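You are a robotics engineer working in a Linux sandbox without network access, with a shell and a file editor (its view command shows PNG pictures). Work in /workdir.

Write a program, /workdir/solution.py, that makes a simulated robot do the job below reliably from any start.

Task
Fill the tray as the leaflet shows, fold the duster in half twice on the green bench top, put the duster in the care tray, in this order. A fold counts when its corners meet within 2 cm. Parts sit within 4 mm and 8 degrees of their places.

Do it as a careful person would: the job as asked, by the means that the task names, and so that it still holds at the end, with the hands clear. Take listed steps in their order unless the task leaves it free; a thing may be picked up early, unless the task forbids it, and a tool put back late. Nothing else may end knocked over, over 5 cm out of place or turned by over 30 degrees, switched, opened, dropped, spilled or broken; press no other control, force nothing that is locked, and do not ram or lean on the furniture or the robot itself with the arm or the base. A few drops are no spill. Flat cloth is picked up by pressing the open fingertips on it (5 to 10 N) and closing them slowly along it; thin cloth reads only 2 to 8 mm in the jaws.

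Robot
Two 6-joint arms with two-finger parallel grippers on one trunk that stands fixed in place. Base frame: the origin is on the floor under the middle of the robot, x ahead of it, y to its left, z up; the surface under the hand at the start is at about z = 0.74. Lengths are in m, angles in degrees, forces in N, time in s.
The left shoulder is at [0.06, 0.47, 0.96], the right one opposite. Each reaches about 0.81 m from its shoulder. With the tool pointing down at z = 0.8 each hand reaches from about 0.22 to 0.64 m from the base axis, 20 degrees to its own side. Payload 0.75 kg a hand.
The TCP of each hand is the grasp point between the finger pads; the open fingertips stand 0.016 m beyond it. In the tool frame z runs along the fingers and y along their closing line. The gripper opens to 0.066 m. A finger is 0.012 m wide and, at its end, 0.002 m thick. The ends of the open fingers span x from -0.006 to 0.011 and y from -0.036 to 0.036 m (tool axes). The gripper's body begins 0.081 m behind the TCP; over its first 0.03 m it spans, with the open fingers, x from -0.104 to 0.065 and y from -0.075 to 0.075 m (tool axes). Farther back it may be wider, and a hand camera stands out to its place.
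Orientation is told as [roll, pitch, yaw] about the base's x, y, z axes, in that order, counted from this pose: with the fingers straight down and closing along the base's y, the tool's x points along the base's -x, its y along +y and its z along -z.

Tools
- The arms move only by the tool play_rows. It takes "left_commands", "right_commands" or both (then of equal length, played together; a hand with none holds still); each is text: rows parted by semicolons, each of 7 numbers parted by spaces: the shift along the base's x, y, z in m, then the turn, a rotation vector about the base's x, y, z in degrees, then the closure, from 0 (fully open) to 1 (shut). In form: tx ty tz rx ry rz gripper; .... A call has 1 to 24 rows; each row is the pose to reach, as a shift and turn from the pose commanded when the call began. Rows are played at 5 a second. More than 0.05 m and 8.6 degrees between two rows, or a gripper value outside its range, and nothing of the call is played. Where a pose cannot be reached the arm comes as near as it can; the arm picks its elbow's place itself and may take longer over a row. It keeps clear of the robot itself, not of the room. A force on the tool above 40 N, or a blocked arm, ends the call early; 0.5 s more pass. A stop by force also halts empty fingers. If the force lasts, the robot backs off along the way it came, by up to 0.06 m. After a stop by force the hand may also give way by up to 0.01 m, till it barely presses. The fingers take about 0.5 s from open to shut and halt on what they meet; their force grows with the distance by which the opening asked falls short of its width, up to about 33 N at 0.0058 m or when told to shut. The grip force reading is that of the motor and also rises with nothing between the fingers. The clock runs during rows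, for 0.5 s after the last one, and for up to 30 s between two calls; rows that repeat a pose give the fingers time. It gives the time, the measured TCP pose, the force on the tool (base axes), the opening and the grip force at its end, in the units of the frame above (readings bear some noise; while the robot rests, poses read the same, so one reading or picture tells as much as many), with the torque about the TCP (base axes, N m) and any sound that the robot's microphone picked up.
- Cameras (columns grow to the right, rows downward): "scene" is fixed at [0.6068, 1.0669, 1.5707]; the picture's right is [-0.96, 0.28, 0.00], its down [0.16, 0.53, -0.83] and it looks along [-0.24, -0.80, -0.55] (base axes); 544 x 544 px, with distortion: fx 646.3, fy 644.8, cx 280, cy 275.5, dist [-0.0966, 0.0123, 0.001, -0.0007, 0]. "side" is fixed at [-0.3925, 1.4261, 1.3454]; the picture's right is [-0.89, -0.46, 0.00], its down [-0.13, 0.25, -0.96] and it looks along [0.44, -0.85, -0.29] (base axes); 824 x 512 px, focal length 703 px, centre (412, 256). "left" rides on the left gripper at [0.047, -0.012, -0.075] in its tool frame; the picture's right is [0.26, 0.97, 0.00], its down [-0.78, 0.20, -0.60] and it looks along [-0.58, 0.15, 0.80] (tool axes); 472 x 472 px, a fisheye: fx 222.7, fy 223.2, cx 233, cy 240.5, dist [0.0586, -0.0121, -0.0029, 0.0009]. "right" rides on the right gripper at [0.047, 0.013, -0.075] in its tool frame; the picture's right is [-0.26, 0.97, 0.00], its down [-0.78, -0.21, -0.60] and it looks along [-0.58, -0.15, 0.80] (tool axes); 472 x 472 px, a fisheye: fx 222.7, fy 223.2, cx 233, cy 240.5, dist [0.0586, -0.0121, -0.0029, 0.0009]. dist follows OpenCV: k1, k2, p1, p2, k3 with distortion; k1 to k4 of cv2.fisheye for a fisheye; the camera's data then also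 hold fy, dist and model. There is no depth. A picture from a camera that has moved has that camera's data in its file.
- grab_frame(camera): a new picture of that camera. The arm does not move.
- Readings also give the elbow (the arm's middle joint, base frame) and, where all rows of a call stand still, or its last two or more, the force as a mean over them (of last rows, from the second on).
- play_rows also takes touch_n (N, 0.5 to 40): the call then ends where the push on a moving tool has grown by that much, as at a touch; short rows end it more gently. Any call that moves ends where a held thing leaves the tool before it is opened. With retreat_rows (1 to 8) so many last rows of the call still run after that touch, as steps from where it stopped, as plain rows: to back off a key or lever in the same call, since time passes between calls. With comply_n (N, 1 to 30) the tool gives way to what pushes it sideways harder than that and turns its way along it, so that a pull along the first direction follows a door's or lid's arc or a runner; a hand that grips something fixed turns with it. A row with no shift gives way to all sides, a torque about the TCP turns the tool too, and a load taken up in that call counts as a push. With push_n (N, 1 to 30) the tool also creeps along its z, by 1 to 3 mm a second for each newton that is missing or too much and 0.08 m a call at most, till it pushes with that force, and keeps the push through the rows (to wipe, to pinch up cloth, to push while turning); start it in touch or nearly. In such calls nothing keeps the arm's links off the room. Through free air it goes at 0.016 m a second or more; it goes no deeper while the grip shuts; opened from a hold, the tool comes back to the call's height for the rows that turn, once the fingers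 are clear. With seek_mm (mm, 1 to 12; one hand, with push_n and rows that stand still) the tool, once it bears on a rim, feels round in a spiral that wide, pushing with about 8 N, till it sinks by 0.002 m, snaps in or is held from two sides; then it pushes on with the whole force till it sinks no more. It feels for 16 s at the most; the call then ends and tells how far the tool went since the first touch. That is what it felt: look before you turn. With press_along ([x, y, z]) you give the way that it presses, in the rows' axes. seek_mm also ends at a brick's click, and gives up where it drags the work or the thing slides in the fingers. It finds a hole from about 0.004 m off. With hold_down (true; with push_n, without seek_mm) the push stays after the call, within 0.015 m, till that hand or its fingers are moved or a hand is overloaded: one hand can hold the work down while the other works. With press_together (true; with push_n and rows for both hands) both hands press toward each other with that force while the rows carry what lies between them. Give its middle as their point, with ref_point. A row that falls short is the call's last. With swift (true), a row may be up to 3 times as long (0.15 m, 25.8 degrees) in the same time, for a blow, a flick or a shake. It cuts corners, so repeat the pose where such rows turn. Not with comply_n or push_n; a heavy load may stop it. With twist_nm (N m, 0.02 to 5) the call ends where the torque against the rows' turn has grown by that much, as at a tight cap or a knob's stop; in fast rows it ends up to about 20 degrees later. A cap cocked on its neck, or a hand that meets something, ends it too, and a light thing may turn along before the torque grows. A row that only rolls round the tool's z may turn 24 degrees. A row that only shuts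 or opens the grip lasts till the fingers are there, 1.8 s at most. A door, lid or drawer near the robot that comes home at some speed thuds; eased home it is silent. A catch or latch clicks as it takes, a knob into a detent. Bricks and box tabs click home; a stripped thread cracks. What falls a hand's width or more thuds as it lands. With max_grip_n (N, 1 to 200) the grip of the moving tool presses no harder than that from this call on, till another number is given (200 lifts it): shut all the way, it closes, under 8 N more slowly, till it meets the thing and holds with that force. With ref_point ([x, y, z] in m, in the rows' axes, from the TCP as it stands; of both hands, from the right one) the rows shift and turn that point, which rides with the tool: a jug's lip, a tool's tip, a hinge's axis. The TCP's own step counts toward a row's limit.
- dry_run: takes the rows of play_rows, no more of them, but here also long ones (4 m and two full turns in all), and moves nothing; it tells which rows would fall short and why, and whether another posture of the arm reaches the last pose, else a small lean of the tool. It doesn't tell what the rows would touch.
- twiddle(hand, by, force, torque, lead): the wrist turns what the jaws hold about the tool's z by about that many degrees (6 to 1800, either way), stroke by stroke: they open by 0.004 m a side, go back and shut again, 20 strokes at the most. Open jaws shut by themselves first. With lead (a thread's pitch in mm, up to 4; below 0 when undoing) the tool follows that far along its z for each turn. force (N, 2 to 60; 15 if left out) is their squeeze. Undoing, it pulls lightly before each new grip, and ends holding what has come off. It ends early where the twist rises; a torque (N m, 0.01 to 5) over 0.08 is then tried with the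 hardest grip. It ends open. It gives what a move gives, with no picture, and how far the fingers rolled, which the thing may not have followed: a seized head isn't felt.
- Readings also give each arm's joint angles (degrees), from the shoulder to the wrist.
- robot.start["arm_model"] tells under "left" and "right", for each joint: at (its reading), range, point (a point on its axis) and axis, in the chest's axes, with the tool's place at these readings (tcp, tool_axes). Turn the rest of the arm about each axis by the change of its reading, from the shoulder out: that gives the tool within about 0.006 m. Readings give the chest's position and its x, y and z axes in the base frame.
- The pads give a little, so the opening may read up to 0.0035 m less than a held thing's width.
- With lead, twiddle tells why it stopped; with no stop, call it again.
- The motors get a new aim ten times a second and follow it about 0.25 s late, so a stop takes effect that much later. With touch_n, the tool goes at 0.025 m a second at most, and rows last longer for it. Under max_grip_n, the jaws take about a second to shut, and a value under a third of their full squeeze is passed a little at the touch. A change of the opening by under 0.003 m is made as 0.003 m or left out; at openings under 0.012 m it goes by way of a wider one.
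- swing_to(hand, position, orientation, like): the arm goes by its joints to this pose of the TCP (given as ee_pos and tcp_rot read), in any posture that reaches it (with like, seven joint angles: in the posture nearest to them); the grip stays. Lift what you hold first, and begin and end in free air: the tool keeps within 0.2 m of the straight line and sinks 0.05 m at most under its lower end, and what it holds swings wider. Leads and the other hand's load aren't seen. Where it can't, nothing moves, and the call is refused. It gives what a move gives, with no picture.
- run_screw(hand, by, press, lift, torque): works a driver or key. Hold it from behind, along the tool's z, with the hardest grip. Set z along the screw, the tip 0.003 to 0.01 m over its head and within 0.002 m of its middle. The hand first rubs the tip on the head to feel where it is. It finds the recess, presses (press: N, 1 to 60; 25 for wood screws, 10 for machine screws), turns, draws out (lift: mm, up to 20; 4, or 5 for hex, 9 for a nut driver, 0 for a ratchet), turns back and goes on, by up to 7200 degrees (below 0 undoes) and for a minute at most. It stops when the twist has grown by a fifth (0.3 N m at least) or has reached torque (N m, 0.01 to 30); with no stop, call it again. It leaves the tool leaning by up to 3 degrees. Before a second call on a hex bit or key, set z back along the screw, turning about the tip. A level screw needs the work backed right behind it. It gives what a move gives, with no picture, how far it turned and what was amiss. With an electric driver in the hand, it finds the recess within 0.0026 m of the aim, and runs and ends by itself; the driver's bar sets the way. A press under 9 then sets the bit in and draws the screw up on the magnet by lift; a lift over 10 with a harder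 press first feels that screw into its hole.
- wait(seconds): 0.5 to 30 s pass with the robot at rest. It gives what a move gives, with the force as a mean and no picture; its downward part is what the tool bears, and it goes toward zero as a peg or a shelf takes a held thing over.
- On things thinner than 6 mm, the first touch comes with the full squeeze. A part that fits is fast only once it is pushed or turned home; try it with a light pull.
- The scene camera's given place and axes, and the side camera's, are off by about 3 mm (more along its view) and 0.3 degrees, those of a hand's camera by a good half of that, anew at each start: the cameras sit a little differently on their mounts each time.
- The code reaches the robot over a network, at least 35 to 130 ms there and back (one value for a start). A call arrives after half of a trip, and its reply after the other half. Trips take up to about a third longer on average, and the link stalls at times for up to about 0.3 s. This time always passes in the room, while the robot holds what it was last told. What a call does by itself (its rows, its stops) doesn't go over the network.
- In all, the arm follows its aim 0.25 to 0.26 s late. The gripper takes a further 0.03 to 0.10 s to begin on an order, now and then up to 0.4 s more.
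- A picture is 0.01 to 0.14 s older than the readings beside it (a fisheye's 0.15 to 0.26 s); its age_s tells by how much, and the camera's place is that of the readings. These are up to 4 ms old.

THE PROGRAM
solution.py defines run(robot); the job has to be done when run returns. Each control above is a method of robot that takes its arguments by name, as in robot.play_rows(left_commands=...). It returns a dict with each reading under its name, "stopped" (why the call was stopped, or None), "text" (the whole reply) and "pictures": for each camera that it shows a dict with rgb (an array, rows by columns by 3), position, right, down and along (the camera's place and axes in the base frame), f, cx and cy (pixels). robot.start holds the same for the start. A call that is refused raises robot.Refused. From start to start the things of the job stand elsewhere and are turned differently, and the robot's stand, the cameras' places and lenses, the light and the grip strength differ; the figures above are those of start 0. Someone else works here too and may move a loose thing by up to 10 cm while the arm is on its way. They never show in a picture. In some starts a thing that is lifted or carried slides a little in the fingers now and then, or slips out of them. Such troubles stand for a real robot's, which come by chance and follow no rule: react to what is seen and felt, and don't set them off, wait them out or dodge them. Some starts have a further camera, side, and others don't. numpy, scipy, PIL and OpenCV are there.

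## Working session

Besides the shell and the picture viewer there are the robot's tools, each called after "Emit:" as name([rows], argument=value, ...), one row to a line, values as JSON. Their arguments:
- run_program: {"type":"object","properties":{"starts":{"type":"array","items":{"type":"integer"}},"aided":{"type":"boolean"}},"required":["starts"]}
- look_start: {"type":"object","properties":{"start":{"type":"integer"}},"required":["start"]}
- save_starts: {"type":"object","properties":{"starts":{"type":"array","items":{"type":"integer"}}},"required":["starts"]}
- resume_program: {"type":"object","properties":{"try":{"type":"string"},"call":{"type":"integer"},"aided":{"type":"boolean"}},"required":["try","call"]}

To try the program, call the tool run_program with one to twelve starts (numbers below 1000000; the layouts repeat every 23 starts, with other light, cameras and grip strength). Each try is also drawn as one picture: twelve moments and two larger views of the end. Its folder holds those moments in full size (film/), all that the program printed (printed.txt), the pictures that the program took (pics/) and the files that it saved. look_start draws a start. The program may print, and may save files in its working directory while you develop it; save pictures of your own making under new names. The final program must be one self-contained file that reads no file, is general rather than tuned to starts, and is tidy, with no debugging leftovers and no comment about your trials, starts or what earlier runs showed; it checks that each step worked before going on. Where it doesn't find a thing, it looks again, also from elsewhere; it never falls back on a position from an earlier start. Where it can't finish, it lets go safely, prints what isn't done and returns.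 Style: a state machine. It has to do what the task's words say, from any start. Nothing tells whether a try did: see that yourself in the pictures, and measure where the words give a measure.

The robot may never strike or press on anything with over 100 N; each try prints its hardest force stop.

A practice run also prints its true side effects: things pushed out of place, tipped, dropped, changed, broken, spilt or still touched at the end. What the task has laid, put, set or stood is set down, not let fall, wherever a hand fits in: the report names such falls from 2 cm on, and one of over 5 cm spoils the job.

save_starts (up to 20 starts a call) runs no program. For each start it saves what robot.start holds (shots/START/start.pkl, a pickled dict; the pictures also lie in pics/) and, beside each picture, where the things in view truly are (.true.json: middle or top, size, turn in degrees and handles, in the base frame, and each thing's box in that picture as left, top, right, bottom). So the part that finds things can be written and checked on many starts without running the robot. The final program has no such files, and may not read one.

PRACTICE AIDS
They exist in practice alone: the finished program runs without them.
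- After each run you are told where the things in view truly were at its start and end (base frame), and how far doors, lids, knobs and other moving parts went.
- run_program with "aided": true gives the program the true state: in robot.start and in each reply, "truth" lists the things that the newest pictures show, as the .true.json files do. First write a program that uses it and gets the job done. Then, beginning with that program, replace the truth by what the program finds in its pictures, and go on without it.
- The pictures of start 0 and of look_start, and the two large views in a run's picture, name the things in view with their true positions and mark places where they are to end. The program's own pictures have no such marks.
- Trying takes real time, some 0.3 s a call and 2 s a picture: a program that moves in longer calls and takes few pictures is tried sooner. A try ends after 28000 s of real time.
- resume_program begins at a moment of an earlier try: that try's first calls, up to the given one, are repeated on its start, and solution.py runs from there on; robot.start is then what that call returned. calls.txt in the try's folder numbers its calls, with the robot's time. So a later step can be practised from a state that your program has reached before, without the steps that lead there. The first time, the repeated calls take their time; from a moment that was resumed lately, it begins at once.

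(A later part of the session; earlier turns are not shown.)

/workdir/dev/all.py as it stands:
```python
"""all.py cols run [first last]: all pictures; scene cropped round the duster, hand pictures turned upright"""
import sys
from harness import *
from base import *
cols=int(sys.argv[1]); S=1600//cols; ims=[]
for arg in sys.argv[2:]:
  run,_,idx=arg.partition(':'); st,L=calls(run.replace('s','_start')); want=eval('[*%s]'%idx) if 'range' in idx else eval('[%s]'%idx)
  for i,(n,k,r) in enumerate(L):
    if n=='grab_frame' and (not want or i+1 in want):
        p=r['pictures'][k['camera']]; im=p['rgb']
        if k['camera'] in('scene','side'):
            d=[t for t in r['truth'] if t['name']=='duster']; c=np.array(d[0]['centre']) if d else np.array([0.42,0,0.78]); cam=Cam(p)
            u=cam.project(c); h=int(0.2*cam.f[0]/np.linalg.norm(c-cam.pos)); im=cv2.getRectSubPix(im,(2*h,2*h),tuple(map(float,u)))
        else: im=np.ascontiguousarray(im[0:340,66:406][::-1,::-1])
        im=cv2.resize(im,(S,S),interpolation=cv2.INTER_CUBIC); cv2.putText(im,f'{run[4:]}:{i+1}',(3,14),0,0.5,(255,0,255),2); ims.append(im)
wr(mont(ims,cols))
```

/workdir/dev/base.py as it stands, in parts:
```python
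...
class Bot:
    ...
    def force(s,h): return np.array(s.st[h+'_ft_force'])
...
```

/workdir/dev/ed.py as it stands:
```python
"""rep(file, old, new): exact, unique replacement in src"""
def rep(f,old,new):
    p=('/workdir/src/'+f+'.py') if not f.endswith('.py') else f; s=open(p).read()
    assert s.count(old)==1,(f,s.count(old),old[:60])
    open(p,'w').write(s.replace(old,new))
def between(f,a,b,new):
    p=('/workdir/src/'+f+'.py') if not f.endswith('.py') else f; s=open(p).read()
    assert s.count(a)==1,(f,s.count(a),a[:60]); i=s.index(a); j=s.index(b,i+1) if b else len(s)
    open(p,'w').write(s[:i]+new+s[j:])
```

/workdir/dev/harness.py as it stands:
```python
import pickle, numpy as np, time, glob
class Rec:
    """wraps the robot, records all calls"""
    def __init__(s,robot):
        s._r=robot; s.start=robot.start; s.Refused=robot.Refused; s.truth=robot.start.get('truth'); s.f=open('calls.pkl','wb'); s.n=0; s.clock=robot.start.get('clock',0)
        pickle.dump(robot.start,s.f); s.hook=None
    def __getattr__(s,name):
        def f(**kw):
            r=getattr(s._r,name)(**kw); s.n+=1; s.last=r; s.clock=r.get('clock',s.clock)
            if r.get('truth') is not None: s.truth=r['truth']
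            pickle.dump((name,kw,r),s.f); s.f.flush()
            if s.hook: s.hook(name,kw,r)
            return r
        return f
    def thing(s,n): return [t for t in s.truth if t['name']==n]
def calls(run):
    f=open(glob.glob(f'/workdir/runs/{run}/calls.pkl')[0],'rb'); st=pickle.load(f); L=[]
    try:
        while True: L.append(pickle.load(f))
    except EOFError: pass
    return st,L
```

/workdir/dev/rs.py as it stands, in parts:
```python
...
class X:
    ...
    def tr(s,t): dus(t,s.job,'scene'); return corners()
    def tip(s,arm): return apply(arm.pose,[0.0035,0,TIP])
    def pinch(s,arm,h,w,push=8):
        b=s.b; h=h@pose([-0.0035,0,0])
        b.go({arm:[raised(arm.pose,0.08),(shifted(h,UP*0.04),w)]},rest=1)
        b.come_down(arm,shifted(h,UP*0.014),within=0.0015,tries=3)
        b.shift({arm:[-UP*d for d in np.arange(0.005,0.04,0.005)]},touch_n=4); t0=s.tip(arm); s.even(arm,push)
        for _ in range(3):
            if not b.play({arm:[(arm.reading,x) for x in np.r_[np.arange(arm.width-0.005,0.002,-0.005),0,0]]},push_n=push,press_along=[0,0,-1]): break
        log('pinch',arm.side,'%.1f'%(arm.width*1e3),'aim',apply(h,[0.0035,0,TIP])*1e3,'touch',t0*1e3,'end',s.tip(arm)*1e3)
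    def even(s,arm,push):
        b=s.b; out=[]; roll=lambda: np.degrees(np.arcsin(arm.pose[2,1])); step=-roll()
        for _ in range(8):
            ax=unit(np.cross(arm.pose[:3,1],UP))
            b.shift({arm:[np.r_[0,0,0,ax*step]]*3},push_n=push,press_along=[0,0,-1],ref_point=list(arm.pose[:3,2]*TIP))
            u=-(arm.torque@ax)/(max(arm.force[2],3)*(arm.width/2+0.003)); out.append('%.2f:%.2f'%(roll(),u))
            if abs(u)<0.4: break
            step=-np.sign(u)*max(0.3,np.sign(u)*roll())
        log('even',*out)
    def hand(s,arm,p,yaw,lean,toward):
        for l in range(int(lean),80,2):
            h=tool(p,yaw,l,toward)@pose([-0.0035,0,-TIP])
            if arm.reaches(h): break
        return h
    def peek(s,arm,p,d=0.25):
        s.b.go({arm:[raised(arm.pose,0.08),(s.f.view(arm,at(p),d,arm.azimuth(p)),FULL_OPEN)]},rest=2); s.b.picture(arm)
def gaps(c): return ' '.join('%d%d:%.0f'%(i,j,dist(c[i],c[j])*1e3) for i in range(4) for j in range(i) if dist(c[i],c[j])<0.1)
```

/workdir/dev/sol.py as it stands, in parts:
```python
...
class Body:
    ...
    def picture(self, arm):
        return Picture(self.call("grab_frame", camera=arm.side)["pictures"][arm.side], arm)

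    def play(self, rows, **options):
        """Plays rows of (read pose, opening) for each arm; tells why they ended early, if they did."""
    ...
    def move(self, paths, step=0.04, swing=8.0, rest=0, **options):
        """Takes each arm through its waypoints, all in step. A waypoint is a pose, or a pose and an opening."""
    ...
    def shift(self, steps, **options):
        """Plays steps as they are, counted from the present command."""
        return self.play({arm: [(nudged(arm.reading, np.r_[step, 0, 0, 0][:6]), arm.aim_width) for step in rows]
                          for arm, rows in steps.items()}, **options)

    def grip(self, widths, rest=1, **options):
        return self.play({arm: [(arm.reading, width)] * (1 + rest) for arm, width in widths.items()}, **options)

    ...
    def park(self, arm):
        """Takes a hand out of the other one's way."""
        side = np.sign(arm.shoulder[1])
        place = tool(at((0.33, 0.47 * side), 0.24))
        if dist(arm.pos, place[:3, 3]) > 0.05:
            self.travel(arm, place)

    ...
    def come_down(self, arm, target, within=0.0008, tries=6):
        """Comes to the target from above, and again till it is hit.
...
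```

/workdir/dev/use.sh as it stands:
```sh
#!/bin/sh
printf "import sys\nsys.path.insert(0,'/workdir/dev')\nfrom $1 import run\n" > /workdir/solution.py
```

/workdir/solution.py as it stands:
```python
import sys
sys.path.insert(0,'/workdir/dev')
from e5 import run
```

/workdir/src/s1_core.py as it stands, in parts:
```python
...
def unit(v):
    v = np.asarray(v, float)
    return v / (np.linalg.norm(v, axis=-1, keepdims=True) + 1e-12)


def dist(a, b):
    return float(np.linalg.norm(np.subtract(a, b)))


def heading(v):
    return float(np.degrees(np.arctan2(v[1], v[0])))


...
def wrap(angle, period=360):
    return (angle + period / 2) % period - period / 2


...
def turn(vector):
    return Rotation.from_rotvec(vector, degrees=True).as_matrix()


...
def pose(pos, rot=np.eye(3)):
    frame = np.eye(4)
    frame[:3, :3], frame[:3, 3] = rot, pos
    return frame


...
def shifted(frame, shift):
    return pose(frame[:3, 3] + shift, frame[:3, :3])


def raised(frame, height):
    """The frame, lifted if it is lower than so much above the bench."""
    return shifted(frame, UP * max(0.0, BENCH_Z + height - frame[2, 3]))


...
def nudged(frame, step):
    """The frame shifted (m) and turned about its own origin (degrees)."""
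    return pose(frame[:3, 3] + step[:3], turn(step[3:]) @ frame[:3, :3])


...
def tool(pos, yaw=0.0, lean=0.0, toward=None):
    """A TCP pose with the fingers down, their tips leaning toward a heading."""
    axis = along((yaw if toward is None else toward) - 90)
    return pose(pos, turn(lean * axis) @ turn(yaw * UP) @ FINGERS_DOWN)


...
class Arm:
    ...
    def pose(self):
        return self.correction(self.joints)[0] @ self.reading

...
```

```bash
cd /workdir/dev; grep -v "stop stopped\|come_down\|pinched" /workdir/runs/020*/log.txt | cut -c1-170; python3 - <<'E'
from harness import *
st,L=calls('020_start12'); print(','.join(str(i+1) for i,(n,k,r) in enumerate(L) if n=='grab_frame' and k['camera']!='scene'))
E
```

```text
1 311   TRUE start ('(592 126 741) (597 -136 741) (316 -161 741) (307 127 741)', 0.95, 0.754)
4 315   TRUE before ('(592 126 741) (597 -136 741) (316 -161 741) (307 127 741)', 0.95, 0.754)
12 330 even -0.29:-0.96 -0.39:-1.09 -0.19:0.56 -0.19:-0.18
13 337 pinch right 1.6 aim [ 455.0821 -132.5629  740.    ] touch [ 454.3439 -134.0776  742.6968] end [ 456.9733 -131.5544  742.7662]
15 337 RESULT s 144 w 32 len 282: width 1.6, left over 116 (6.6 cells) and 133 (7.5 cells)
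19 342   TRUE before ('(592 127 741) (599 -140 741) (333 -174 741) (304 113 741)', 0.93, 0.753)
24 351 even 0.19:0.11
25 354 pinch right 1.9 aim [ 402.0894 -149.0388  740.    ] touch [ 401.3402 -150.1423  742.8513] end [ 403.5359 -149.1084  742.7083]
27 354 RESULT s 77 w 32 len 268: width 1.9, left over 60 (3.6 cells) and 195 (11.6 cells)
31 366   TRUE before ('(587 126 741) (599 -143 741) (340 -182 741) (301 105 741)', 0.93, 0.755)
36 375 even -0.01:-0.33
37 378 pinch right 8.4 aim [ 527.3711 -137.6054  740.    ] touch [ 526.7377 -138.1024  742.4432] end [ 529.2347 -136.9802  742.3041]
39 378 RESULT s 211 w 26 len 262: width 8.4, left over 200 (12.2 cells) and 39 (2.4 cells)
43 382   TRUE before ('(589 125 741) (595 -145 741) (335 -182 741) (301 107 741)', 0.93, 0.755)
49 395 even 0.70:0.88 0.03:-0.32
50 398 pinch right 0.0 aim [ 342.3904 -107.8805  740.    ] touch [ 344.3255 -106.9305  742.914 ] end [ 346.2762 -103.5416  742.8059]
52 398 RESULT s 72 w 26 len 291: width 0.0, left over 78 (4.3 cells) and 211 (11.6 cells)
56 403   TRUE before ('(589 124 741) (598 -145 741) (318 -167 741) (303 107 741)', 0.94, 0.759)
64 416 even -0.02:0.42 0.08:0.64 -0.22:-1.11 -0.02:0.14
65 421 pinch right 1.9 aim [326.2157 -24.3685 740.    ] touch [326.5424 -24.3316 742.7759] end [327.9151 -22.7832 742.6693]
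67 421 RESULT s 149 w 40 len 274: width 1.9, left over 120 (7.0 cells) and 122 (7.1 cells)
72 430   TRUE before ('(591 122 741) (590 -150 741) (311 -161 741) (310 122 741)', 0.93, 0.753)
83 448 even 0.44:0.91 0.22:0.58 -0.01:-1.07 -0.10:-0.83 0.61:0.98 -0.09:-1.07 0.20:0.36
84 461 pinch left 1.6 aim [445.6215 106.     740.    ] touch [444.6335 106.0436 741.652 ] end [447.6423 102.9341 741.292 ]
86 461 RESULT s 139 w 32 len 281: width 1.6, left over 121 (6.9 cells) and 133 (7.6 cells)
90 465   TRUE before ('(595 126 741) (594 -144 741) (310 -147 741) (331 137 741)', 0.91, 0.755)
99 479 even 0.36:1.12 0.14:-0.50 0.03:-0.59 0.33:0.60 0.23:0.17
100 488 pinch left 1.9 aim [396.3339 118.2639 740.    ] touch [396.8314 117.0189 741.9451] end [398.2606 114.5906 741.3722]
102 488 RESULT s 72 w 40 len 264: width 1.9, left over 50 (3.0 cells) and 199 (12.1 cells)
106 499   TRUE before ('(599 126 741) (594 -144 741) (309 -147 741) (334 139 741)', 0.91, 0.757)
114 512 even 0.40:1.04 0.26:0.48 0.36:0.73 0.14:-0.35
115 516 pinch left 1.6 aim [520.0042 113.856  740.    ] touch [521.211  113.1788 741.7685] end [525.9124 109.6751 741.5854]
117 516 RESULT s 203 w 26 len 265: width 1.6, left over 196 (11.8 cells) and 54 (3.3 cells)
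121 520   TRUE before ('(609 124 741) (596 -145 741) (312 -146 741) (332 140 741)', 0.94, 0.755)
128 535 even -0.22:-1.22 -0.45:-0.74 -0.03:-0.19
129 538 pinch left 1.9 aim [342.336   58.4463 740.    ] touch [344.2646  57.8229 741.5803] end [347.2406  53.2381 741.3254]
131 538 RESULT s 81 w 32 len 287: width 1.9, left over 63 (3.5 cells) and 195 (10.9 cells)
134 542   TRUE end ('(607 125 741) (594 -147 741) (308 -141 741) (327 134 741)', 0.93, 0.754)
15,27,39,52,67,86,102,117,131,136
```

```bash
cd /workdir/dev; python3 all.py 5 020s12:15,27,39,52,67,86,102,117,131,136
```

```text
(no output)
```

View /workdir/dev/a.png

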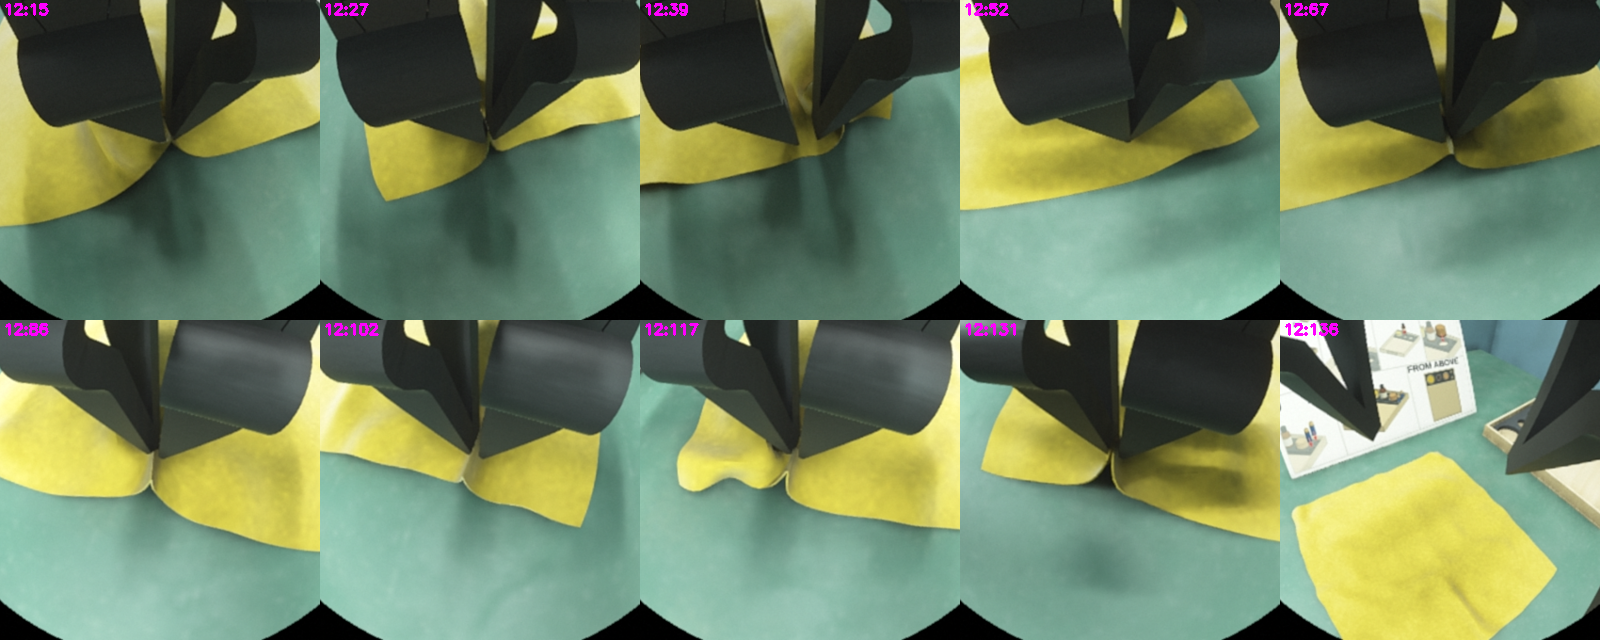

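```bash
cd /workdir/dev; cat > e6.py <<'E'
from rs import *
DOWN=[0,0,-1]
def undo(x,arm):
    x.b.play({arm:[(arm.reading,v) for v in np.arange(0.008,0.058,0.006)]},push_n=3,press_along=DOWN); x.b.shift({arm:[UP*0.02,UP*0.04]})
def ridge(x,arm,ends,lean=0,inset=0.016,w=0.04,tries=3,least=0.0005):
    """ends(): the two ends of the edge, and a point inside"""
    s=np.sign(arm.shoulder[1])
    for k in range(tries):
        a,c,m=ends(); u=unit((c-a)*[1,1,0]); n=np.cross(UP,u); n*=np.sign(n@(m-a)); p=at((a+c)/2+inset*n)
        h=tool(p,heading(n),lean)@pose([0,0,-TIP]); x.pinch(arm,h,w)
        a,c,m=ends(); t=x.tip(arm); da,db=dist(t[:2],a[:2]),dist(t[:2],c[:2]); log('RIDGE %.0f %.0f'%(da*1e3,db*1e3)); x.b.picture(arm)
        if k==tries-1 or (abs(da-db)<0.011 and arm.width>least): return
        undo(x,arm)
def fold1(x):
    b,f,L,R=x.b,x.f,x.L,x.R
    c=x.tr('start'); m=c.mean(0); x.idx=idx=np.argsort([heading(q-m) for q in c])   # near-right, far-right, far-left, near-left
    def ends(i,j):
        def g(): c=x.tr('c')[idx]; return c[i],c[j],c.mean(0)
        return g
    ridge(x,R,ends(0,1)); ridge(x,L,ends(3,2))
    span=dist(x.tip(L),x.tip(R))
    def both(C): return {a:[x.hand(a,at((X_,s*span/2),z),-90*s,l,-20*s) for X_,z,l in C] for a,s in ((L,1),(R,-1))}
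    b.go({a:[shifted(a.pose,UP*0.14)] for a in b.arms},step=0.02)
    b.go(both([(0.55,0.17,20)]),step=0.02,rest=3); x.tr('hanging')
    b.go(both([(0.54,0.13,25),(0.49,0.08,30),(0.42,0.035,30),(0.36,0.01,30),(0.34,0.002,30)]),step=0.02,rest=2); x.tr('laid'); log(x.tip(L)*1e3,x.tip(R)*1e3)
    b.grip({L:0.012,R:0.012},rest=2); b.shift({a:[-a.pose[:3,2]*d for d in (0.01,0.025,0.04,0.07)] for a in b.arms}); c=x.tr('fold1'); log(gaps(c))
def box(x):
    x.tr('box'); return np.array(ev.REC.thing('duster')[0]['corners'])
def run(robot):
    x=X(robot,'014_start12'); b,f,L,R=x.b,x.f,x.L,x.R
    fold1(x); b.park(R); q=box(x); log(q*1e3); m=q.mean(0); x.peek(L,m,0.33)
    h=tool(at(m,TIP),0,0); b.go({L:[(shifted(h,UP*0.03),FULL_OPEN)]},rest=1); b.shift({L:[-UP*d for d in np.arange(0.005,0.05,0.005)]},touch_n=4); x.even(L,6)
    for k in range(2):
        b.shift({L:[np.r_[0.0005*i,0.002*i,0,0,0,-5*i] for i in range(1,10)]},push_n=6,press_along=DOWN); x.tr('turned')
    b.shift({L:[UP*0.02,UP*0.05]}); c=x.tr('turned'); log(gaps(c)); x.peek(L,m,0.33)
    def ends(side):
        def g():
            q=box(x); q=q[np.argsort(side*q[:,1])[2:]]; return q[0],q[1],q.mean(0)-[0,0.07*side,0]
        return g
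    b.park(L); ridge(x,R,ends(-1),30,tries=1); ridge(x,L,ends(1),30,tries=1)
    span=dist(x.tip(L),x.tip(R)); y=(x.tip(L)[1]+x.tip(R)[1])/2
    def both(C): return {a:[pose(at((X_,y+s*span/2),z),turn([0,-l,0]))@tool([0,0,0],-90*s,30)@pose([-0.0035,0,-TIP]) for X_,z,l in C] for a,s in ((L,1),(R,-1))}
    b.go({a:[shifted(a.pose,UP*0.14)] for a in b.arms},step=0.02)
    b.go(both([(0.53,0.17,10)]),step=0.02,rest=3); x.tr('hanging')
    b.go(both([(0.52,0.13,15),(0.47,0.08,20),(0.40,0.035,20),(0.35,0.012,20),(0.33,0.006,20)]),step=0.02,rest=2); x.tr('laid'); log(x.tip(L)*1e3,x.tip(R)*1e3)
    b.grip({L:0.014,R:0.014},rest=2); b.shift({a:[-a.pose[:3,2]*d for d in (0.01,0.025,0.04,0.07)] for a in b.arms}); c=x.tr('fold2'); log(gaps(c))
    b.park(L); x.peek(R,(0.39,y),0.25)
E
./use.sh e6
```

```text
(no output)
```

Emit:
resume_program(try="014_start12", call=146, aided=true)

```text
start 12: the program crashed; ended at 442 s after 75 calls; force stops 0; side effects: care cloth is still touched; picture: runs/021_start12/film.png
truly, at the start (base frame, m): wax tin middle [0.403, 0.401, 0.755], turned 11.0 degrees; oil bottle middle [0.42, 0.073, 0.782], turned 129.0 degrees; cork sanding block middle [0.39, 0.154, 0.757], turned -96.0 degrees; filler stick middle [0.329, -0.009, 0.766], turned -48.0 degrees; filler stick middle [0.29, 0.257, 0.766], turned -122.0 degrees; duster middle [0.545, 0.223, 0.759], its own corners [[0.529, 0.342, 0.741], [0.517, 0.245, 0.741], [0.643, 0.135, 0.741], [0.479, 0.232, 0.769]], 22% lying open; green bench top top [0.608, -0.05, 0.74], turned -90.0 degrees; care tray top [0.391, -0.375, 0.744], turned -90.0 degrees; care tray middle [0.428, -0.375, 0.755], turned -90.0 degrees; leaflet middle [0.751, -0.102, 0.873], turned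 -93.0 degrees
truly, at the end (base frame, m): wax tin middle [0.506, 0.736, 0.755], turned 23.0 degrees; oil bottle middle [0.312, 0.737, 0.782], turned -170.0 degrees; cork sanding block middle [0.457, 0.736, 0.757], turned -53.0 degrees; filler stick middle [0.37, 0.737, 0.766], turned 13.0 degrees; filler stick middle [0.413, 0.736, 0.766], turned -80.0 degrees; duster middle [0.404, -0.002, 0.752], its own corners [[0.471, -0.073, 0.741], [0.458, -0.084, 0.753], [0.449, -0.006, 0.741], [0.49, 0.03, 0.741]], 30% lying open; green bench top top [0.608, -0.05, 0.74], turned -90.0 degrees; care tray top [0.391, -0.375, 0.744], turned -90.0 degrees; care tray middle [0.428, -0.375, 0.755], turned -90.0 degrees; leaflet middle [0.751, -0.102, 0.873], turned -93.0 degrees
Traceback (most recent call last):
  File "/workdir/dev/e6.py", line 45, in run
    b.go(both([(0.52,0.13,15),(0.47,0.08,20),(0.40,0.035,20),(0.35,0.012,20),(0.33,0.006,20)]),step=0.02,rest=2); x.tr('laid'); log(x.tip(L)*1e3,x.tip(R)*1e3)
    ~~~~^^^^^^^^^^^^^^^^^^^^^^^^^^^^^^^^^^^^^^^^^^^^^^^^^^^^^^^^^^^^^^^^^^^^^^^^^^^^^^^^^^^^^^^^^^^^^^^^^^^^^^^^
  File "/workdir/dev/sol.py", line 819, in go
    raise Setback(stop)
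sol.Setback: right hand out of reach, approached as far as the arm can: row 17 (row 17: joint 6 at its end (1 is at the shoulder); short by 0.016 m and 1.0 degrees)
```

```bash
cd /workdir/dev; grep -v "stop stopped\|come_down\|TRUE c\|TRUE box" /workdir/runs/021*/log.txt | cut -c1-170; cat ../runs/021*/printed.txt | tail -5
```

```text
1 311   TRUE start ('(592 126 741) (597 -136 741) (316 -161 741) (307 127 741)', 0.95, 0.754)
7 323 even -0.09:-0.37
8 332 pinch right 1.9 aim [ 455.0821 -132.5629  740.    ] touch [ 454.5329 -133.6203  742.4355] end [ 456.5424 -131.6446  742.5882]
9 332 RIDGE 125 120
16 344 even 0.51:0.26
17 348 pinch left 1.6 aim [451.0572 101.0097 740.    ] touch [453.4074 100.1153 741.5233] end [458.6609  97.1654 741.3983]
18 348 RIDGE 127 132
22 353   TRUE hanging ('(565 124 776) (554 -140 813) (547 -166 808) (571 119 774)', 0.11, 0.934)
24 358   TRUE laid ('(473 146 741) (467 -130 741) (458 -155 741) (474 137 743)', 0.47, 0.768)
24 358 [340.6277 116.7472 757.8633] [ 347.9888 -114.9314  744.9092]
27 361   TRUE fold1 ('(473 110 741) (417 -161 741) (403 -184 741) (472 102 743)', 0.46, 0.803)
27 361 21:27 30:8
29 365 [[ 238. -160.  745.]
 [ 358. -210.  741.]
 [ 463.   72.  741.]
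 [ 327.  117.  741.]]
36 375 even -0.22:-1.25 -0.21:-1.49 -0.01:0.35
38 378   TRUE turned ('(510 2 741) (309 -178 741) (284 -188 741) (505 -6 742)', 0.49, 0.755)
40 380   TRUE turned ('(528 -44 741) (280 -158 741) (254 -159 741) (521 -49 742)', 0.49, 0.755)
42 381   TRUE turned ('(528 -44 741) (281 -157 741) (254 -158 741) (521 -49 743)', 0.5, 0.755)
42 381 21:27 30:9
58 407 even 0.25:-1.31 0.08:-1.47 -0.01:-1.41 0.25:-0.43 0.25:-0.49 0.76:0.60 0.33:-1.10 0.33:-0.83
59 415 pinch right 1.9 aim [384.8538 -86.2276 740.    ] touch [383.5598 -85.6703 745.4952] end [386.8316 -83.8494 745.6422]
60 415 RIDGE 140 137
68 428 even 0.13:-0.50 0.41:-0.18
69 432 pinch left 1.6 aim [353.4575  -0.9081 740.    ] touch [353.2315  -1.8142 744.7447] end [356.7261  -5.1151 744.4   ]
70 432 RIDGE 133 131
74 437   TRUE hanging ('(547 -105 782) (532 -128 820) (478 4 741) (524 -11 741)', 0.13, 0.935)
    b.go(both([(0.52,0.13,15),(0.47,0.08,20),(0.40,0.035,20),(0.35,0.012,20),(0.33,0.006,20)]),step=0.02,rest=2); x.tr('laid'); log(x.tip(L)*1e3,x.tip(R)*1e3)
    ~~~~^^^^^^^^^^^^^^^^^^^^^^^^^^^^^^^^^^^^^^^^^^^^^^^^^^^^^^^^^^^^^^^^^^^^^^^^^^^^^^^^^^^^^^^^^^^^^^^^^^^^^^^^
  File "/workdir/dev/sol.py", line 819, in go
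    raise Setback(stop)
sol.Setback: right hand out of reach, approached as far as the arm can: row 17 (row 17: joint 6 at its end (1 is at the shoulder); short by 0.016 m and 1.0 degrees)
```

```bash
cd /workdir/dev; python3 all.py 5 021s12:10,19,22,24,27,31,38,40,44,60,61,70,71,74
```

```text
(no output)
```

View /workdir/dev/a.png

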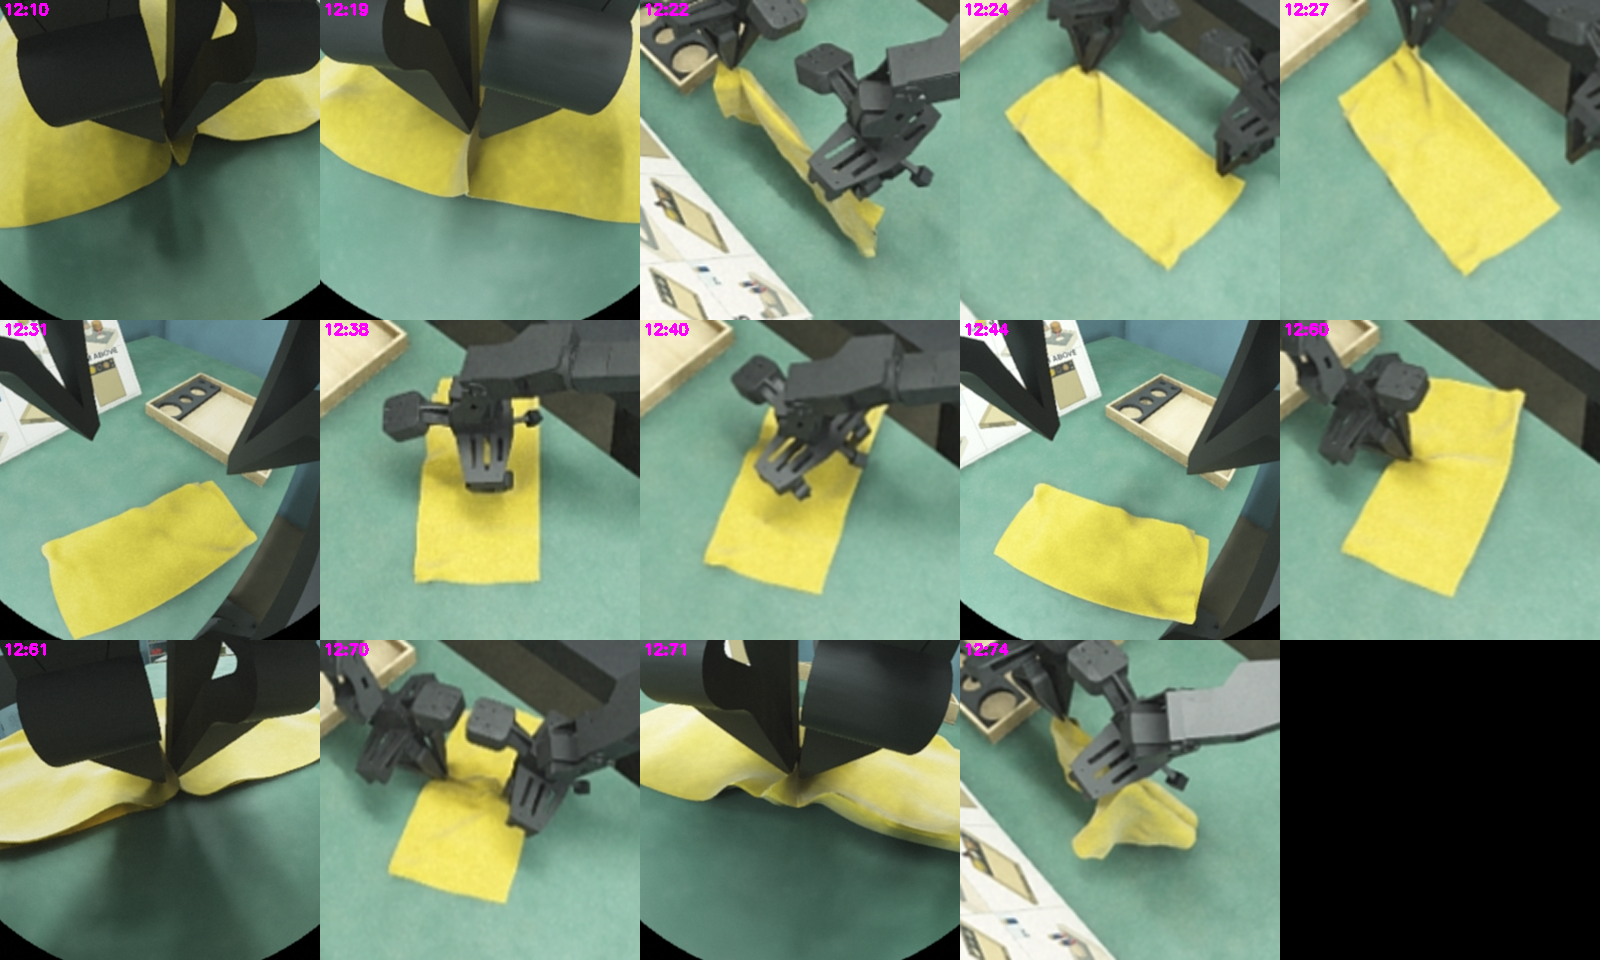

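```bash
cd /workdir/dev; cat > e7.py <<'E'
from e6 import *
def fold1(x,y=0.0):
    b,f,L,R=x.b,x.f,x.L,x.R
    c=x.tr('start'); m=c.mean(0); x.idx=idx=np.argsort([heading(q-m) for q in c])   # near-right, far-right, far-left, near-left
    def ends(i,j):
        def g(): c=x.tr('c')[idx]; return c[i],c[j],c.mean(0)
        return g
    ridge(x,R,ends(0,1),inset=0.02); ridge(x,L,ends(3,2),inset=0.02)
    span=dist(x.tip(L),x.tip(R))
    def both(C): return {a:[x.hand(a,at((X_,y+s*span/2),z),-90*s,l,-20*s) for X_,z,l in C] for a,s in ((L,1),(R,-1))}
    b.go({a:[shifted(a.pose,UP*0.14)] for a in b.arms},step=0.02)
    b.go(both([(0.52,0.17,20)]),step=0.02,rest=3); x.tr('hanging')
    b.go(both([(0.51,0.13,25),(0.46,0.08,30),(0.39,0.035,30),(0.33,0.012,30),(0.31,0.004,30)]),step=0.02,rest=2); x.tr('laid'); log(x.tip(L)*1e3,x.tip(R)*1e3)
    b.grip({L:0.03,R:0.03},rest=2); b.shift({a:[UP*d for d in (0.01,0.025,0.04,0.07)] for a in b.arms}); c=x.tr('fold1'); log(gaps(c))
def scoop(x,arm,edge,inward,t,w=0.04,gap=0.004,lean=0):
    """edge: point on the edge; inward: unit vector"""
    b=x.b; ax=np.cross(inward,UP)      # turning about ax lifts the inner finger
    yaw=wrap(heading(inward)-90,180); roll=lambda v: np.degrees(np.arcsin(min(0.3,t/(v+0.003))))
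    p=at(edge+inward*(w/2-gap),t/2); h=pose(p,turn(ax*roll(w)))@tool([0,0,0],yaw,lean)@pose([-0.0035,0,-TIP])
    b.go({arm:[raised(arm.pose,0.08),(shifted(h,UP*0.04),w)]},rest=1)
    b.come_down(arm,shifted(h,UP*0.014),within=0.0015,tries=3)
    b.shift({arm:[-UP*d for d in np.arange(0.005,0.04,0.005)]},touch_n=4); out=[]; step=0
    for _ in range(8):
        b.shift({arm:[np.r_[0,0,0,ax*step]]*3},push_n=8,press_along=DOWN,ref_point=list(arm.pose[:3,2]*TIP))
        u=-(arm.torque@ax)/(max(arm.force[2],3)*(arm.width/2+0.003)); out.append('%.1f:%.2f'%(np.degrees(np.arcsin(arm.pose[2,1])),u))
        if -0.2<u<0.7: break
        step=-np.sign(u)*0.6
    log('even',*out); b.picture(arm)
    W=np.r_[np.arange(w-0.004,0.002,-0.004),0,0]; r0=arm.reading
    rows=[(nudged(r0,np.r_[0,0,0,ax*(roll(v)-roll(w))]),v) for v in W]
    st=b.play({arm:rows},push_n=8,press_along=DOWN,ref_point=list(arm.pose[:3,2]*TIP))
    if st: b.play({arm:[(arm.reading,0)]*3},push_n=8,press_along=DOWN)
    log('scoop %.1f'%(arm.width*1e3),x.tip(arm)*1e3); b.picture(arm)
def run(robot):
    x=X(robot,'014_start12'); b,f,L,R=x.b,x.f,x.L,x.R
    fold1(x,0.13); b.park(R); q=box(x); log(q*1e3); m=q.mean(0); x.peek(L,m,0.33)
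    q=q[np.argsort(q[:,1])]; e=(q[0]+q[1])/2; far=(q[2]+q[3])/2; n=unit((far-e)*[1,1,0])
    scoop(x,L,e,n,0.005,lean=10); yaw=heading(n)-90
    def H(s,z,r): return pose(at(e+n*s,z),turn(-np.cross(n,UP)*r))@tool([0,0,0],yaw,10)@pose([-0.0035,0,-TIP])
    for s,z,r in ((0.07,0.06,0),(0.14,0.125,20),(0.2,0.085,35),(0.25,0.035,40),(0.275,0.012,40)):
        b.go({L:[H(s,z,r)]},step=0.02,rest=2); x.tr('carry'); b.picture(L)
    b.grip({L:0.02},rest=2); b.shift({L:[n*d+UP*d*0.7 for d in (0.01,0.025,0.04,0.06)]}); c=x.tr('fold2'); log(gaps(c))
    x.peek(L,at(e+n*0.21),0.25)
E
./use.sh e7
```

```text
(no output)
```

Emit:
resume_program(try="014_start12", call=146, aided=true)

```text
start 12: the program crashed; ended at 386 s after 39 calls; force stops 0; side effects: care cloth is still touched; picture: runs/022_start12/film.png
truly, at the start (base frame, m): wax tin middle [0.403, 0.401, 0.755], turned 11.0 degrees; oil bottle middle [0.42, 0.073, 0.782], turned 129.0 degrees; cork sanding block middle [0.39, 0.154, 0.757], turned -96.0 degrees; filler stick middle [0.329, -0.009, 0.766], turned -48.0 degrees; filler stick middle [0.29, 0.257, 0.766], turned -122.0 degrees; duster middle [0.545, 0.223, 0.759], its own corners [[0.529, 0.342, 0.741], [0.517, 0.245, 0.741], [0.643, 0.135, 0.741], [0.479, 0.232, 0.769]], 22% lying open; green bench top top [0.608, -0.05, 0.74], turned -90.0 degrees; care tray top [0.391, -0.375, 0.744], turned -90.0 degrees; care tray middle [0.428, -0.375, 0.755], turned -90.0 degrees; leaflet middle [0.751, -0.102, 0.873], turned -93.0 degrees
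truly, at the end (base frame, m): wax tin middle [0.506, 0.736, 0.755], turned 23.0 degrees; oil bottle middle [0.312, 0.737, 0.782], turned -170.0 degrees; cork sanding block middle [0.457, 0.736, 0.757], turned -53.0 degrees; filler stick middle [0.37, 0.737, 0.766], turned 13.0 degrees; filler stick middle [0.413, 0.736, 0.766], turned -80.0 degrees; duster middle [0.378, 0.128, 0.745], its own corners [[0.452, 0.273, 0.741], [0.432, -0.011, 0.741], [0.409, -0.021, 0.741], [0.452, 0.262, 0.744]], 46% lying open; green bench top top [0.608, -0.05, 0.74], turned -90.0 degrees; care tray top [0.391, -0.375, 0.744], turned -90.0 degrees; care tray middle [0.428, -0.375, 0.755], turned -90.0 degrees
Traceback (most recent call last):
  File "/workdir/dev/e7.py", line 36, in run
    fold1(x,0.13); b.park(R); q=box(x); log(q*1e3); m=q.mean(0); x.peek(L,m,0.33)
    ~~~~~^^^^^^^^
  File "/workdir/dev/e7.py", line 13, in fold1
    b.go(both([(0.51,0.13,25),(0.46,0.08,30),(0.39,0.035,30),(0.33,0.012,30),(0.31,0.004,30)]),step=0.02,rest=2); x.tr('laid'); log(x.tip(L)*1e3,x.tip(R)*1e3)
    ~~~~^^^^^^^^^^^^^^^^^^^^^^^^^^^^^^^^^^^^^^^^^^^^^^^^^^^^^^^^^^^^^^^^^^^^^^^^^^^^^^^^^^^^^^^^^^^^^^^^^^^^^^^^
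  File "/workdir/dev/sol.py", line 819, in go
    raise Setback(stop)
sol.Setback: left hand out of reach, approached as far as the arm can: row 18 (row 18: the arm would meet the robot's body; short by 0.009 m and 0.0 degrees)
```

```bash
cd /workdir/dev; grep -v "stop stopped\|come_down\|TRUE c \|TRUE box" /workdir/runs/022*/log.txt | cut -c1-170; python3 - <<'E'
from harness import *
st,L=calls('022_start12'); print(','.join(str(i+1)+k['camera'][0] for i,(n,k,r) in enumerate(L) if n=='grab_frame'))
E
```

```text
1 311   TRUE start ('(592 126 741) (597 -136 741) (316 -161 741) (307 127 741)', 0.95, 0.754)
9 325 even 0.32:0.61 -0.28:-0.94 -0.28:-0.28
10 329 pinch right 1.9 aim [ 454.7276 -128.5787  740.    ] touch [ 454.7686 -128.1221  742.3885] end [ 456.4145 -126.8144  742.7027]
11 329 RIDGE 126 117
19 342 even 0.24:0.12
20 350 pinch left 0.0 aim [450.266   96.5147 740.    ] touch [452.2179 103.1901 747.3528] end [457.9001 101.5816 741.2498]
21 350 RIDGE 143 143
32 367 even 0.49:0.62 -0.23:0.37
33 376 pinch left 1.6 aim [432.4634  90.6523 740.    ] touch [434.7923  94.137  749.9731] end [440.0981  92.015  741.4719]
34 376 RIDGE 131 129
38 381   TRUE hanging ('(541 256 786) (538 -7 811) (513 -33 801) (544 253 784)', 0.11, 0.931)
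1s,2s,11s,12r,13s,21s,22l,25s,34s,35l,38s
```

```bash
cd /workdir/dev; python3 - <<'E'
from ed import *
rep('rs.py','''            if abs(u)<0.4: break
''','''            if arm.force[2]<push-2.5: step=0; continue
            if abs(u)<0.4: break
''')
rep('e7.py','''    span=dist(x.tip(L),x.tip(R))
''','''    span=dist(x.tip(L),x.tip(R)); log('span',span*1e3)
''')
rep('e7.py','''rest=3); x.tr('hanging')
    b.go(both([(0.51,0.13,25),(0.46,0.08,30),(0.39,0.035,30),(0.33,0.012,30),(0.31,0.004,30)]),step=0.02,rest=2);''','''rest=3); x.tr('hanging')
    log(L.force,R.force,dist(x.tip(L),x.tip(R))*1e3)
    b.shift({L:[[0,d,0] for d in np.arange(0.003,0.03,0.003)],R:[[0,-d,0] for d in np.arange(0.003,0.03,0.003)]},touch_n=4); span=dist(x.tip(L),x.tip(R)); x.tr('stretched'); log(L.force,R.force,span*1e3)
    b.move(both([(0.51,0.13,25),(0.46,0.08,25),(0.39,0.035,25),(0.34,0.012,20),(0.32,0.004,20)]),step=0.02,rest=2);''')
rep('e7.py','''        if -0.2<u<0.7: break
''','''        if arm.force[2]<5.5: step=0; continue
        if -0.2<u<0.7: break
''')
rep('e7.py','b.go({L:[H(s,z,r)]}','b.move({L:[H(s,z,r)]}')
rep('e7.py','fold1(x,0.13)','fold1(x,0.11)')
rep('e7.py','0.005,lean=10','0.005,lean=20')
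rep('e7.py','yaw,10)@pose','yaw,20-r/2)@pose')
E
cat > lg.sh <<'E'
#!/bin/sh
# lg.sh runno : the log without routine lines, and the picture calls
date; for d in /workdir/runs/$1*; do grep -v "stop stopped in row.*as much as was asked\|come_down\|TRUE c \|TRUE box" $d/log.txt | cut -c1-${2:-170}; cd /workdir/dev; python3 -c "
from harness import *
st,L=calls('$(basename $d)'); print(','.join(str(i+1)+k['camera'][0] for i,(n,k,r) in enumerate(L) if n=='grab_frame'))"; done
E
chmod +x lg.sh
```

```text
(no output)
```

Emit:
resume_program(try="014_start12", call=146, aided=true)

```text
start 12: the program ran to its end; ended at 463 s after 103 calls; force stops 0; side effects: none; picture: runs/023_start12/film.png
truly, at the start (base frame, m): wax tin middle [0.403, 0.401, 0.755], turned 11.0 degrees; oil bottle middle [0.42, 0.073, 0.782], turned 129.0 degrees; cork sanding block middle [0.39, 0.154, 0.757], turned -96.0 degrees; filler stick middle [0.329, -0.009, 0.766], turned -48.0 degrees; filler stick middle [0.29, 0.257, 0.766], turned -122.0 degrees; duster middle [0.545, 0.223, 0.759], its own corners [[0.529, 0.342, 0.741], [0.517, 0.245, 0.741], [0.643, 0.135, 0.741], [0.479, 0.232, 0.769]], 22% lying open; green bench top top [0.608, -0.05, 0.74], turned -90.0 degrees; care tray top [0.391, -0.375, 0.744], turned -90.0 degrees; care tray middle [0.428, -0.375, 0.755], turned -90.0 degrees; leaflet middle [0.751, -0.102, 0.873], turned -93.0 degrees
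truly, at the end (base frame, m): wax tin middle [0.506, 0.736, 0.755], turned 23.0 degrees; oil bottle middle [0.312, 0.737, 0.782], turned -170.0 degrees; cork sanding block middle [0.457, 0.736, 0.757], turned -53.0 degrees; filler stick middle [0.37, 0.737, 0.766], turned 13.0 degrees; filler stick middle [0.413, 0.736, 0.766], turned -80.0 degrees; duster middle [0.382, 0.11, 0.744], its own corners [[0.441, 0.263, 0.741], [0.438, -0.015, 0.741], [0.423, -0.057, 0.741], [0.473, 0.23, 0.744]], 51% lying open; green bench top top [0.608, -0.05, 0.74], turned -90.0 degrees; care tray top [0.391, -0.375, 0.744], turned -90.0 degrees; care tray middle [0.428, -0.375, 0.755], turned -90.0 degrees; leaflet middle [0.751, -0.102, 0.873], turned -93.0 degrees
```

```bash
/workdir/dev/lg.sh 023
```

```text
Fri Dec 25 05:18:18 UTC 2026
1 311   TRUE start ('(592 126 741) (597 -136 741) (316 -161 741) (307 127 741)', 0.95, 0.754)
8 324 even -0.69:-1.02 -0.30:-0.31
9 329 pinch right 1.6 aim [ 454.7276 -128.5787  740.    ] touch [ 454.1932 -128.8239  742.5528] end [ 459.5173 -125.7229  742.949 ]
10 329 RIDGE 127 120
21 346 even 0.67:0.05 0.66:0.37 0.86:0.81 0.22:-0.23
22 355 pinch left 1.6 aim [450.4745  95.0238 740.    ] touch [454.3006 101.4454 747.6202] end [459.547   98.6472 741.2976]
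23 355 RIDGE 141 117
40 378 even 0.41:0.15 0.60:0.30 0.60:0.90 0.18:-0.54 0.37:0.81 0.37:0.53 0.06:-1.17 0.06:-0.63
41 383 pinch left 1.6 aim [453.8904  88.0484 740.    ] touch [458.0166  91.9052 748.0633] end [463.9213  88.8717 741.2975]
42 383 RIDGE 141 115
56 403 even 0.32:0.66 0.31:0.39 0.42:1.01 0.51:0.92 0.51:0.25
57 413 pinch left 1.6 aim [455.8234  83.0833 740.    ] touch [457.962   84.5562 754.0055] end [465.257   83.2004 741.3839]
58 413 RIDGE 142 120
59 413 span 229.89775503656628
62 418   TRUE hanging ('(534 240 796) (527 -22 806) (538 -56 813) (529 220 760)', 0.13, 0.935)
62 418 [ 2.5 -1.8 -0.6] [-1.9 -1.5 -1. ] 213.59659615441385
64 419   TRUE stretched ('(531 244 797) (526 -21 799) (527 -58 804) (528 225 761)', 0.12, 0.928)
64 419 [-0.8 -0.8  0.1] [-2.7 -3.2 -2. ] 217.69139181510633
66 423   TRUE laid ('(437 256 741) (444 -21 741) (427 -63 741) (471 225 744)', 0.5, 0.76)
66 423 [319.7007 220.1828 747.7653] [320.477   -4.0343 745.4596]
69 426   TRUE fold1 ('(437 257 741) (445 -20 741) (429 -63 741) (471 225 744)', 0.51, 0.759)
69 426 21:46 30:47
71 430 [[320. -32. 749.]
 [429. -63. 741.]
 [471. 225. 744.]
 [311. 249. 741.]]
79 444 even 6.9:-0.26 7.0:0.48
82 447 scoop 0.0 [372.8801 -36.5279 742.7567]
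85 449   TRUE carry ('(441 262 741) (428 -4 767) (396 -17 787) (473 230 744)', 0.44, 0.788)
88 452   TRUE carry ('(441 262 741) (438 -15 741) (423 -57 741) (473 230 744)', 0.51, 0.76)
91 454   TRUE carry ('(441 262 741) (438 -15 741) (423 -57 741) (473 230 744)', 0.51, 0.76)
94 456   TRUE carry ('(441 262 741) (438 -15 741) (423 -57 741) (473 230 744)', 0.51, 0.76)
97 457   TRUE carry ('(441 262 741) (438 -15 741) (423 -57 741) (473 230 744)', 0.51, 0.76)
101 460   TRUE fold2 ('(441 263 741) (438 -15 741) (423 -57 741) (473 230 744)', 0.51, 0.76)
101 460 21:45 30:46
1s,2s,10s,11r,12s,23s,24l,27s,42s,43l,46s,58s,59l,62s,64s,66s,69s,71s,73l,80l,83l,85s,86l,88s,89l,91s,92l,94s,95l,97s,98l,101s,103l
```

```bash
cd /workdir/dev; python3 all.py 5 023s12:12,23,24,43,59,62,69,73,80,83,85,86,88,89,103
```

```text
(no output)
```

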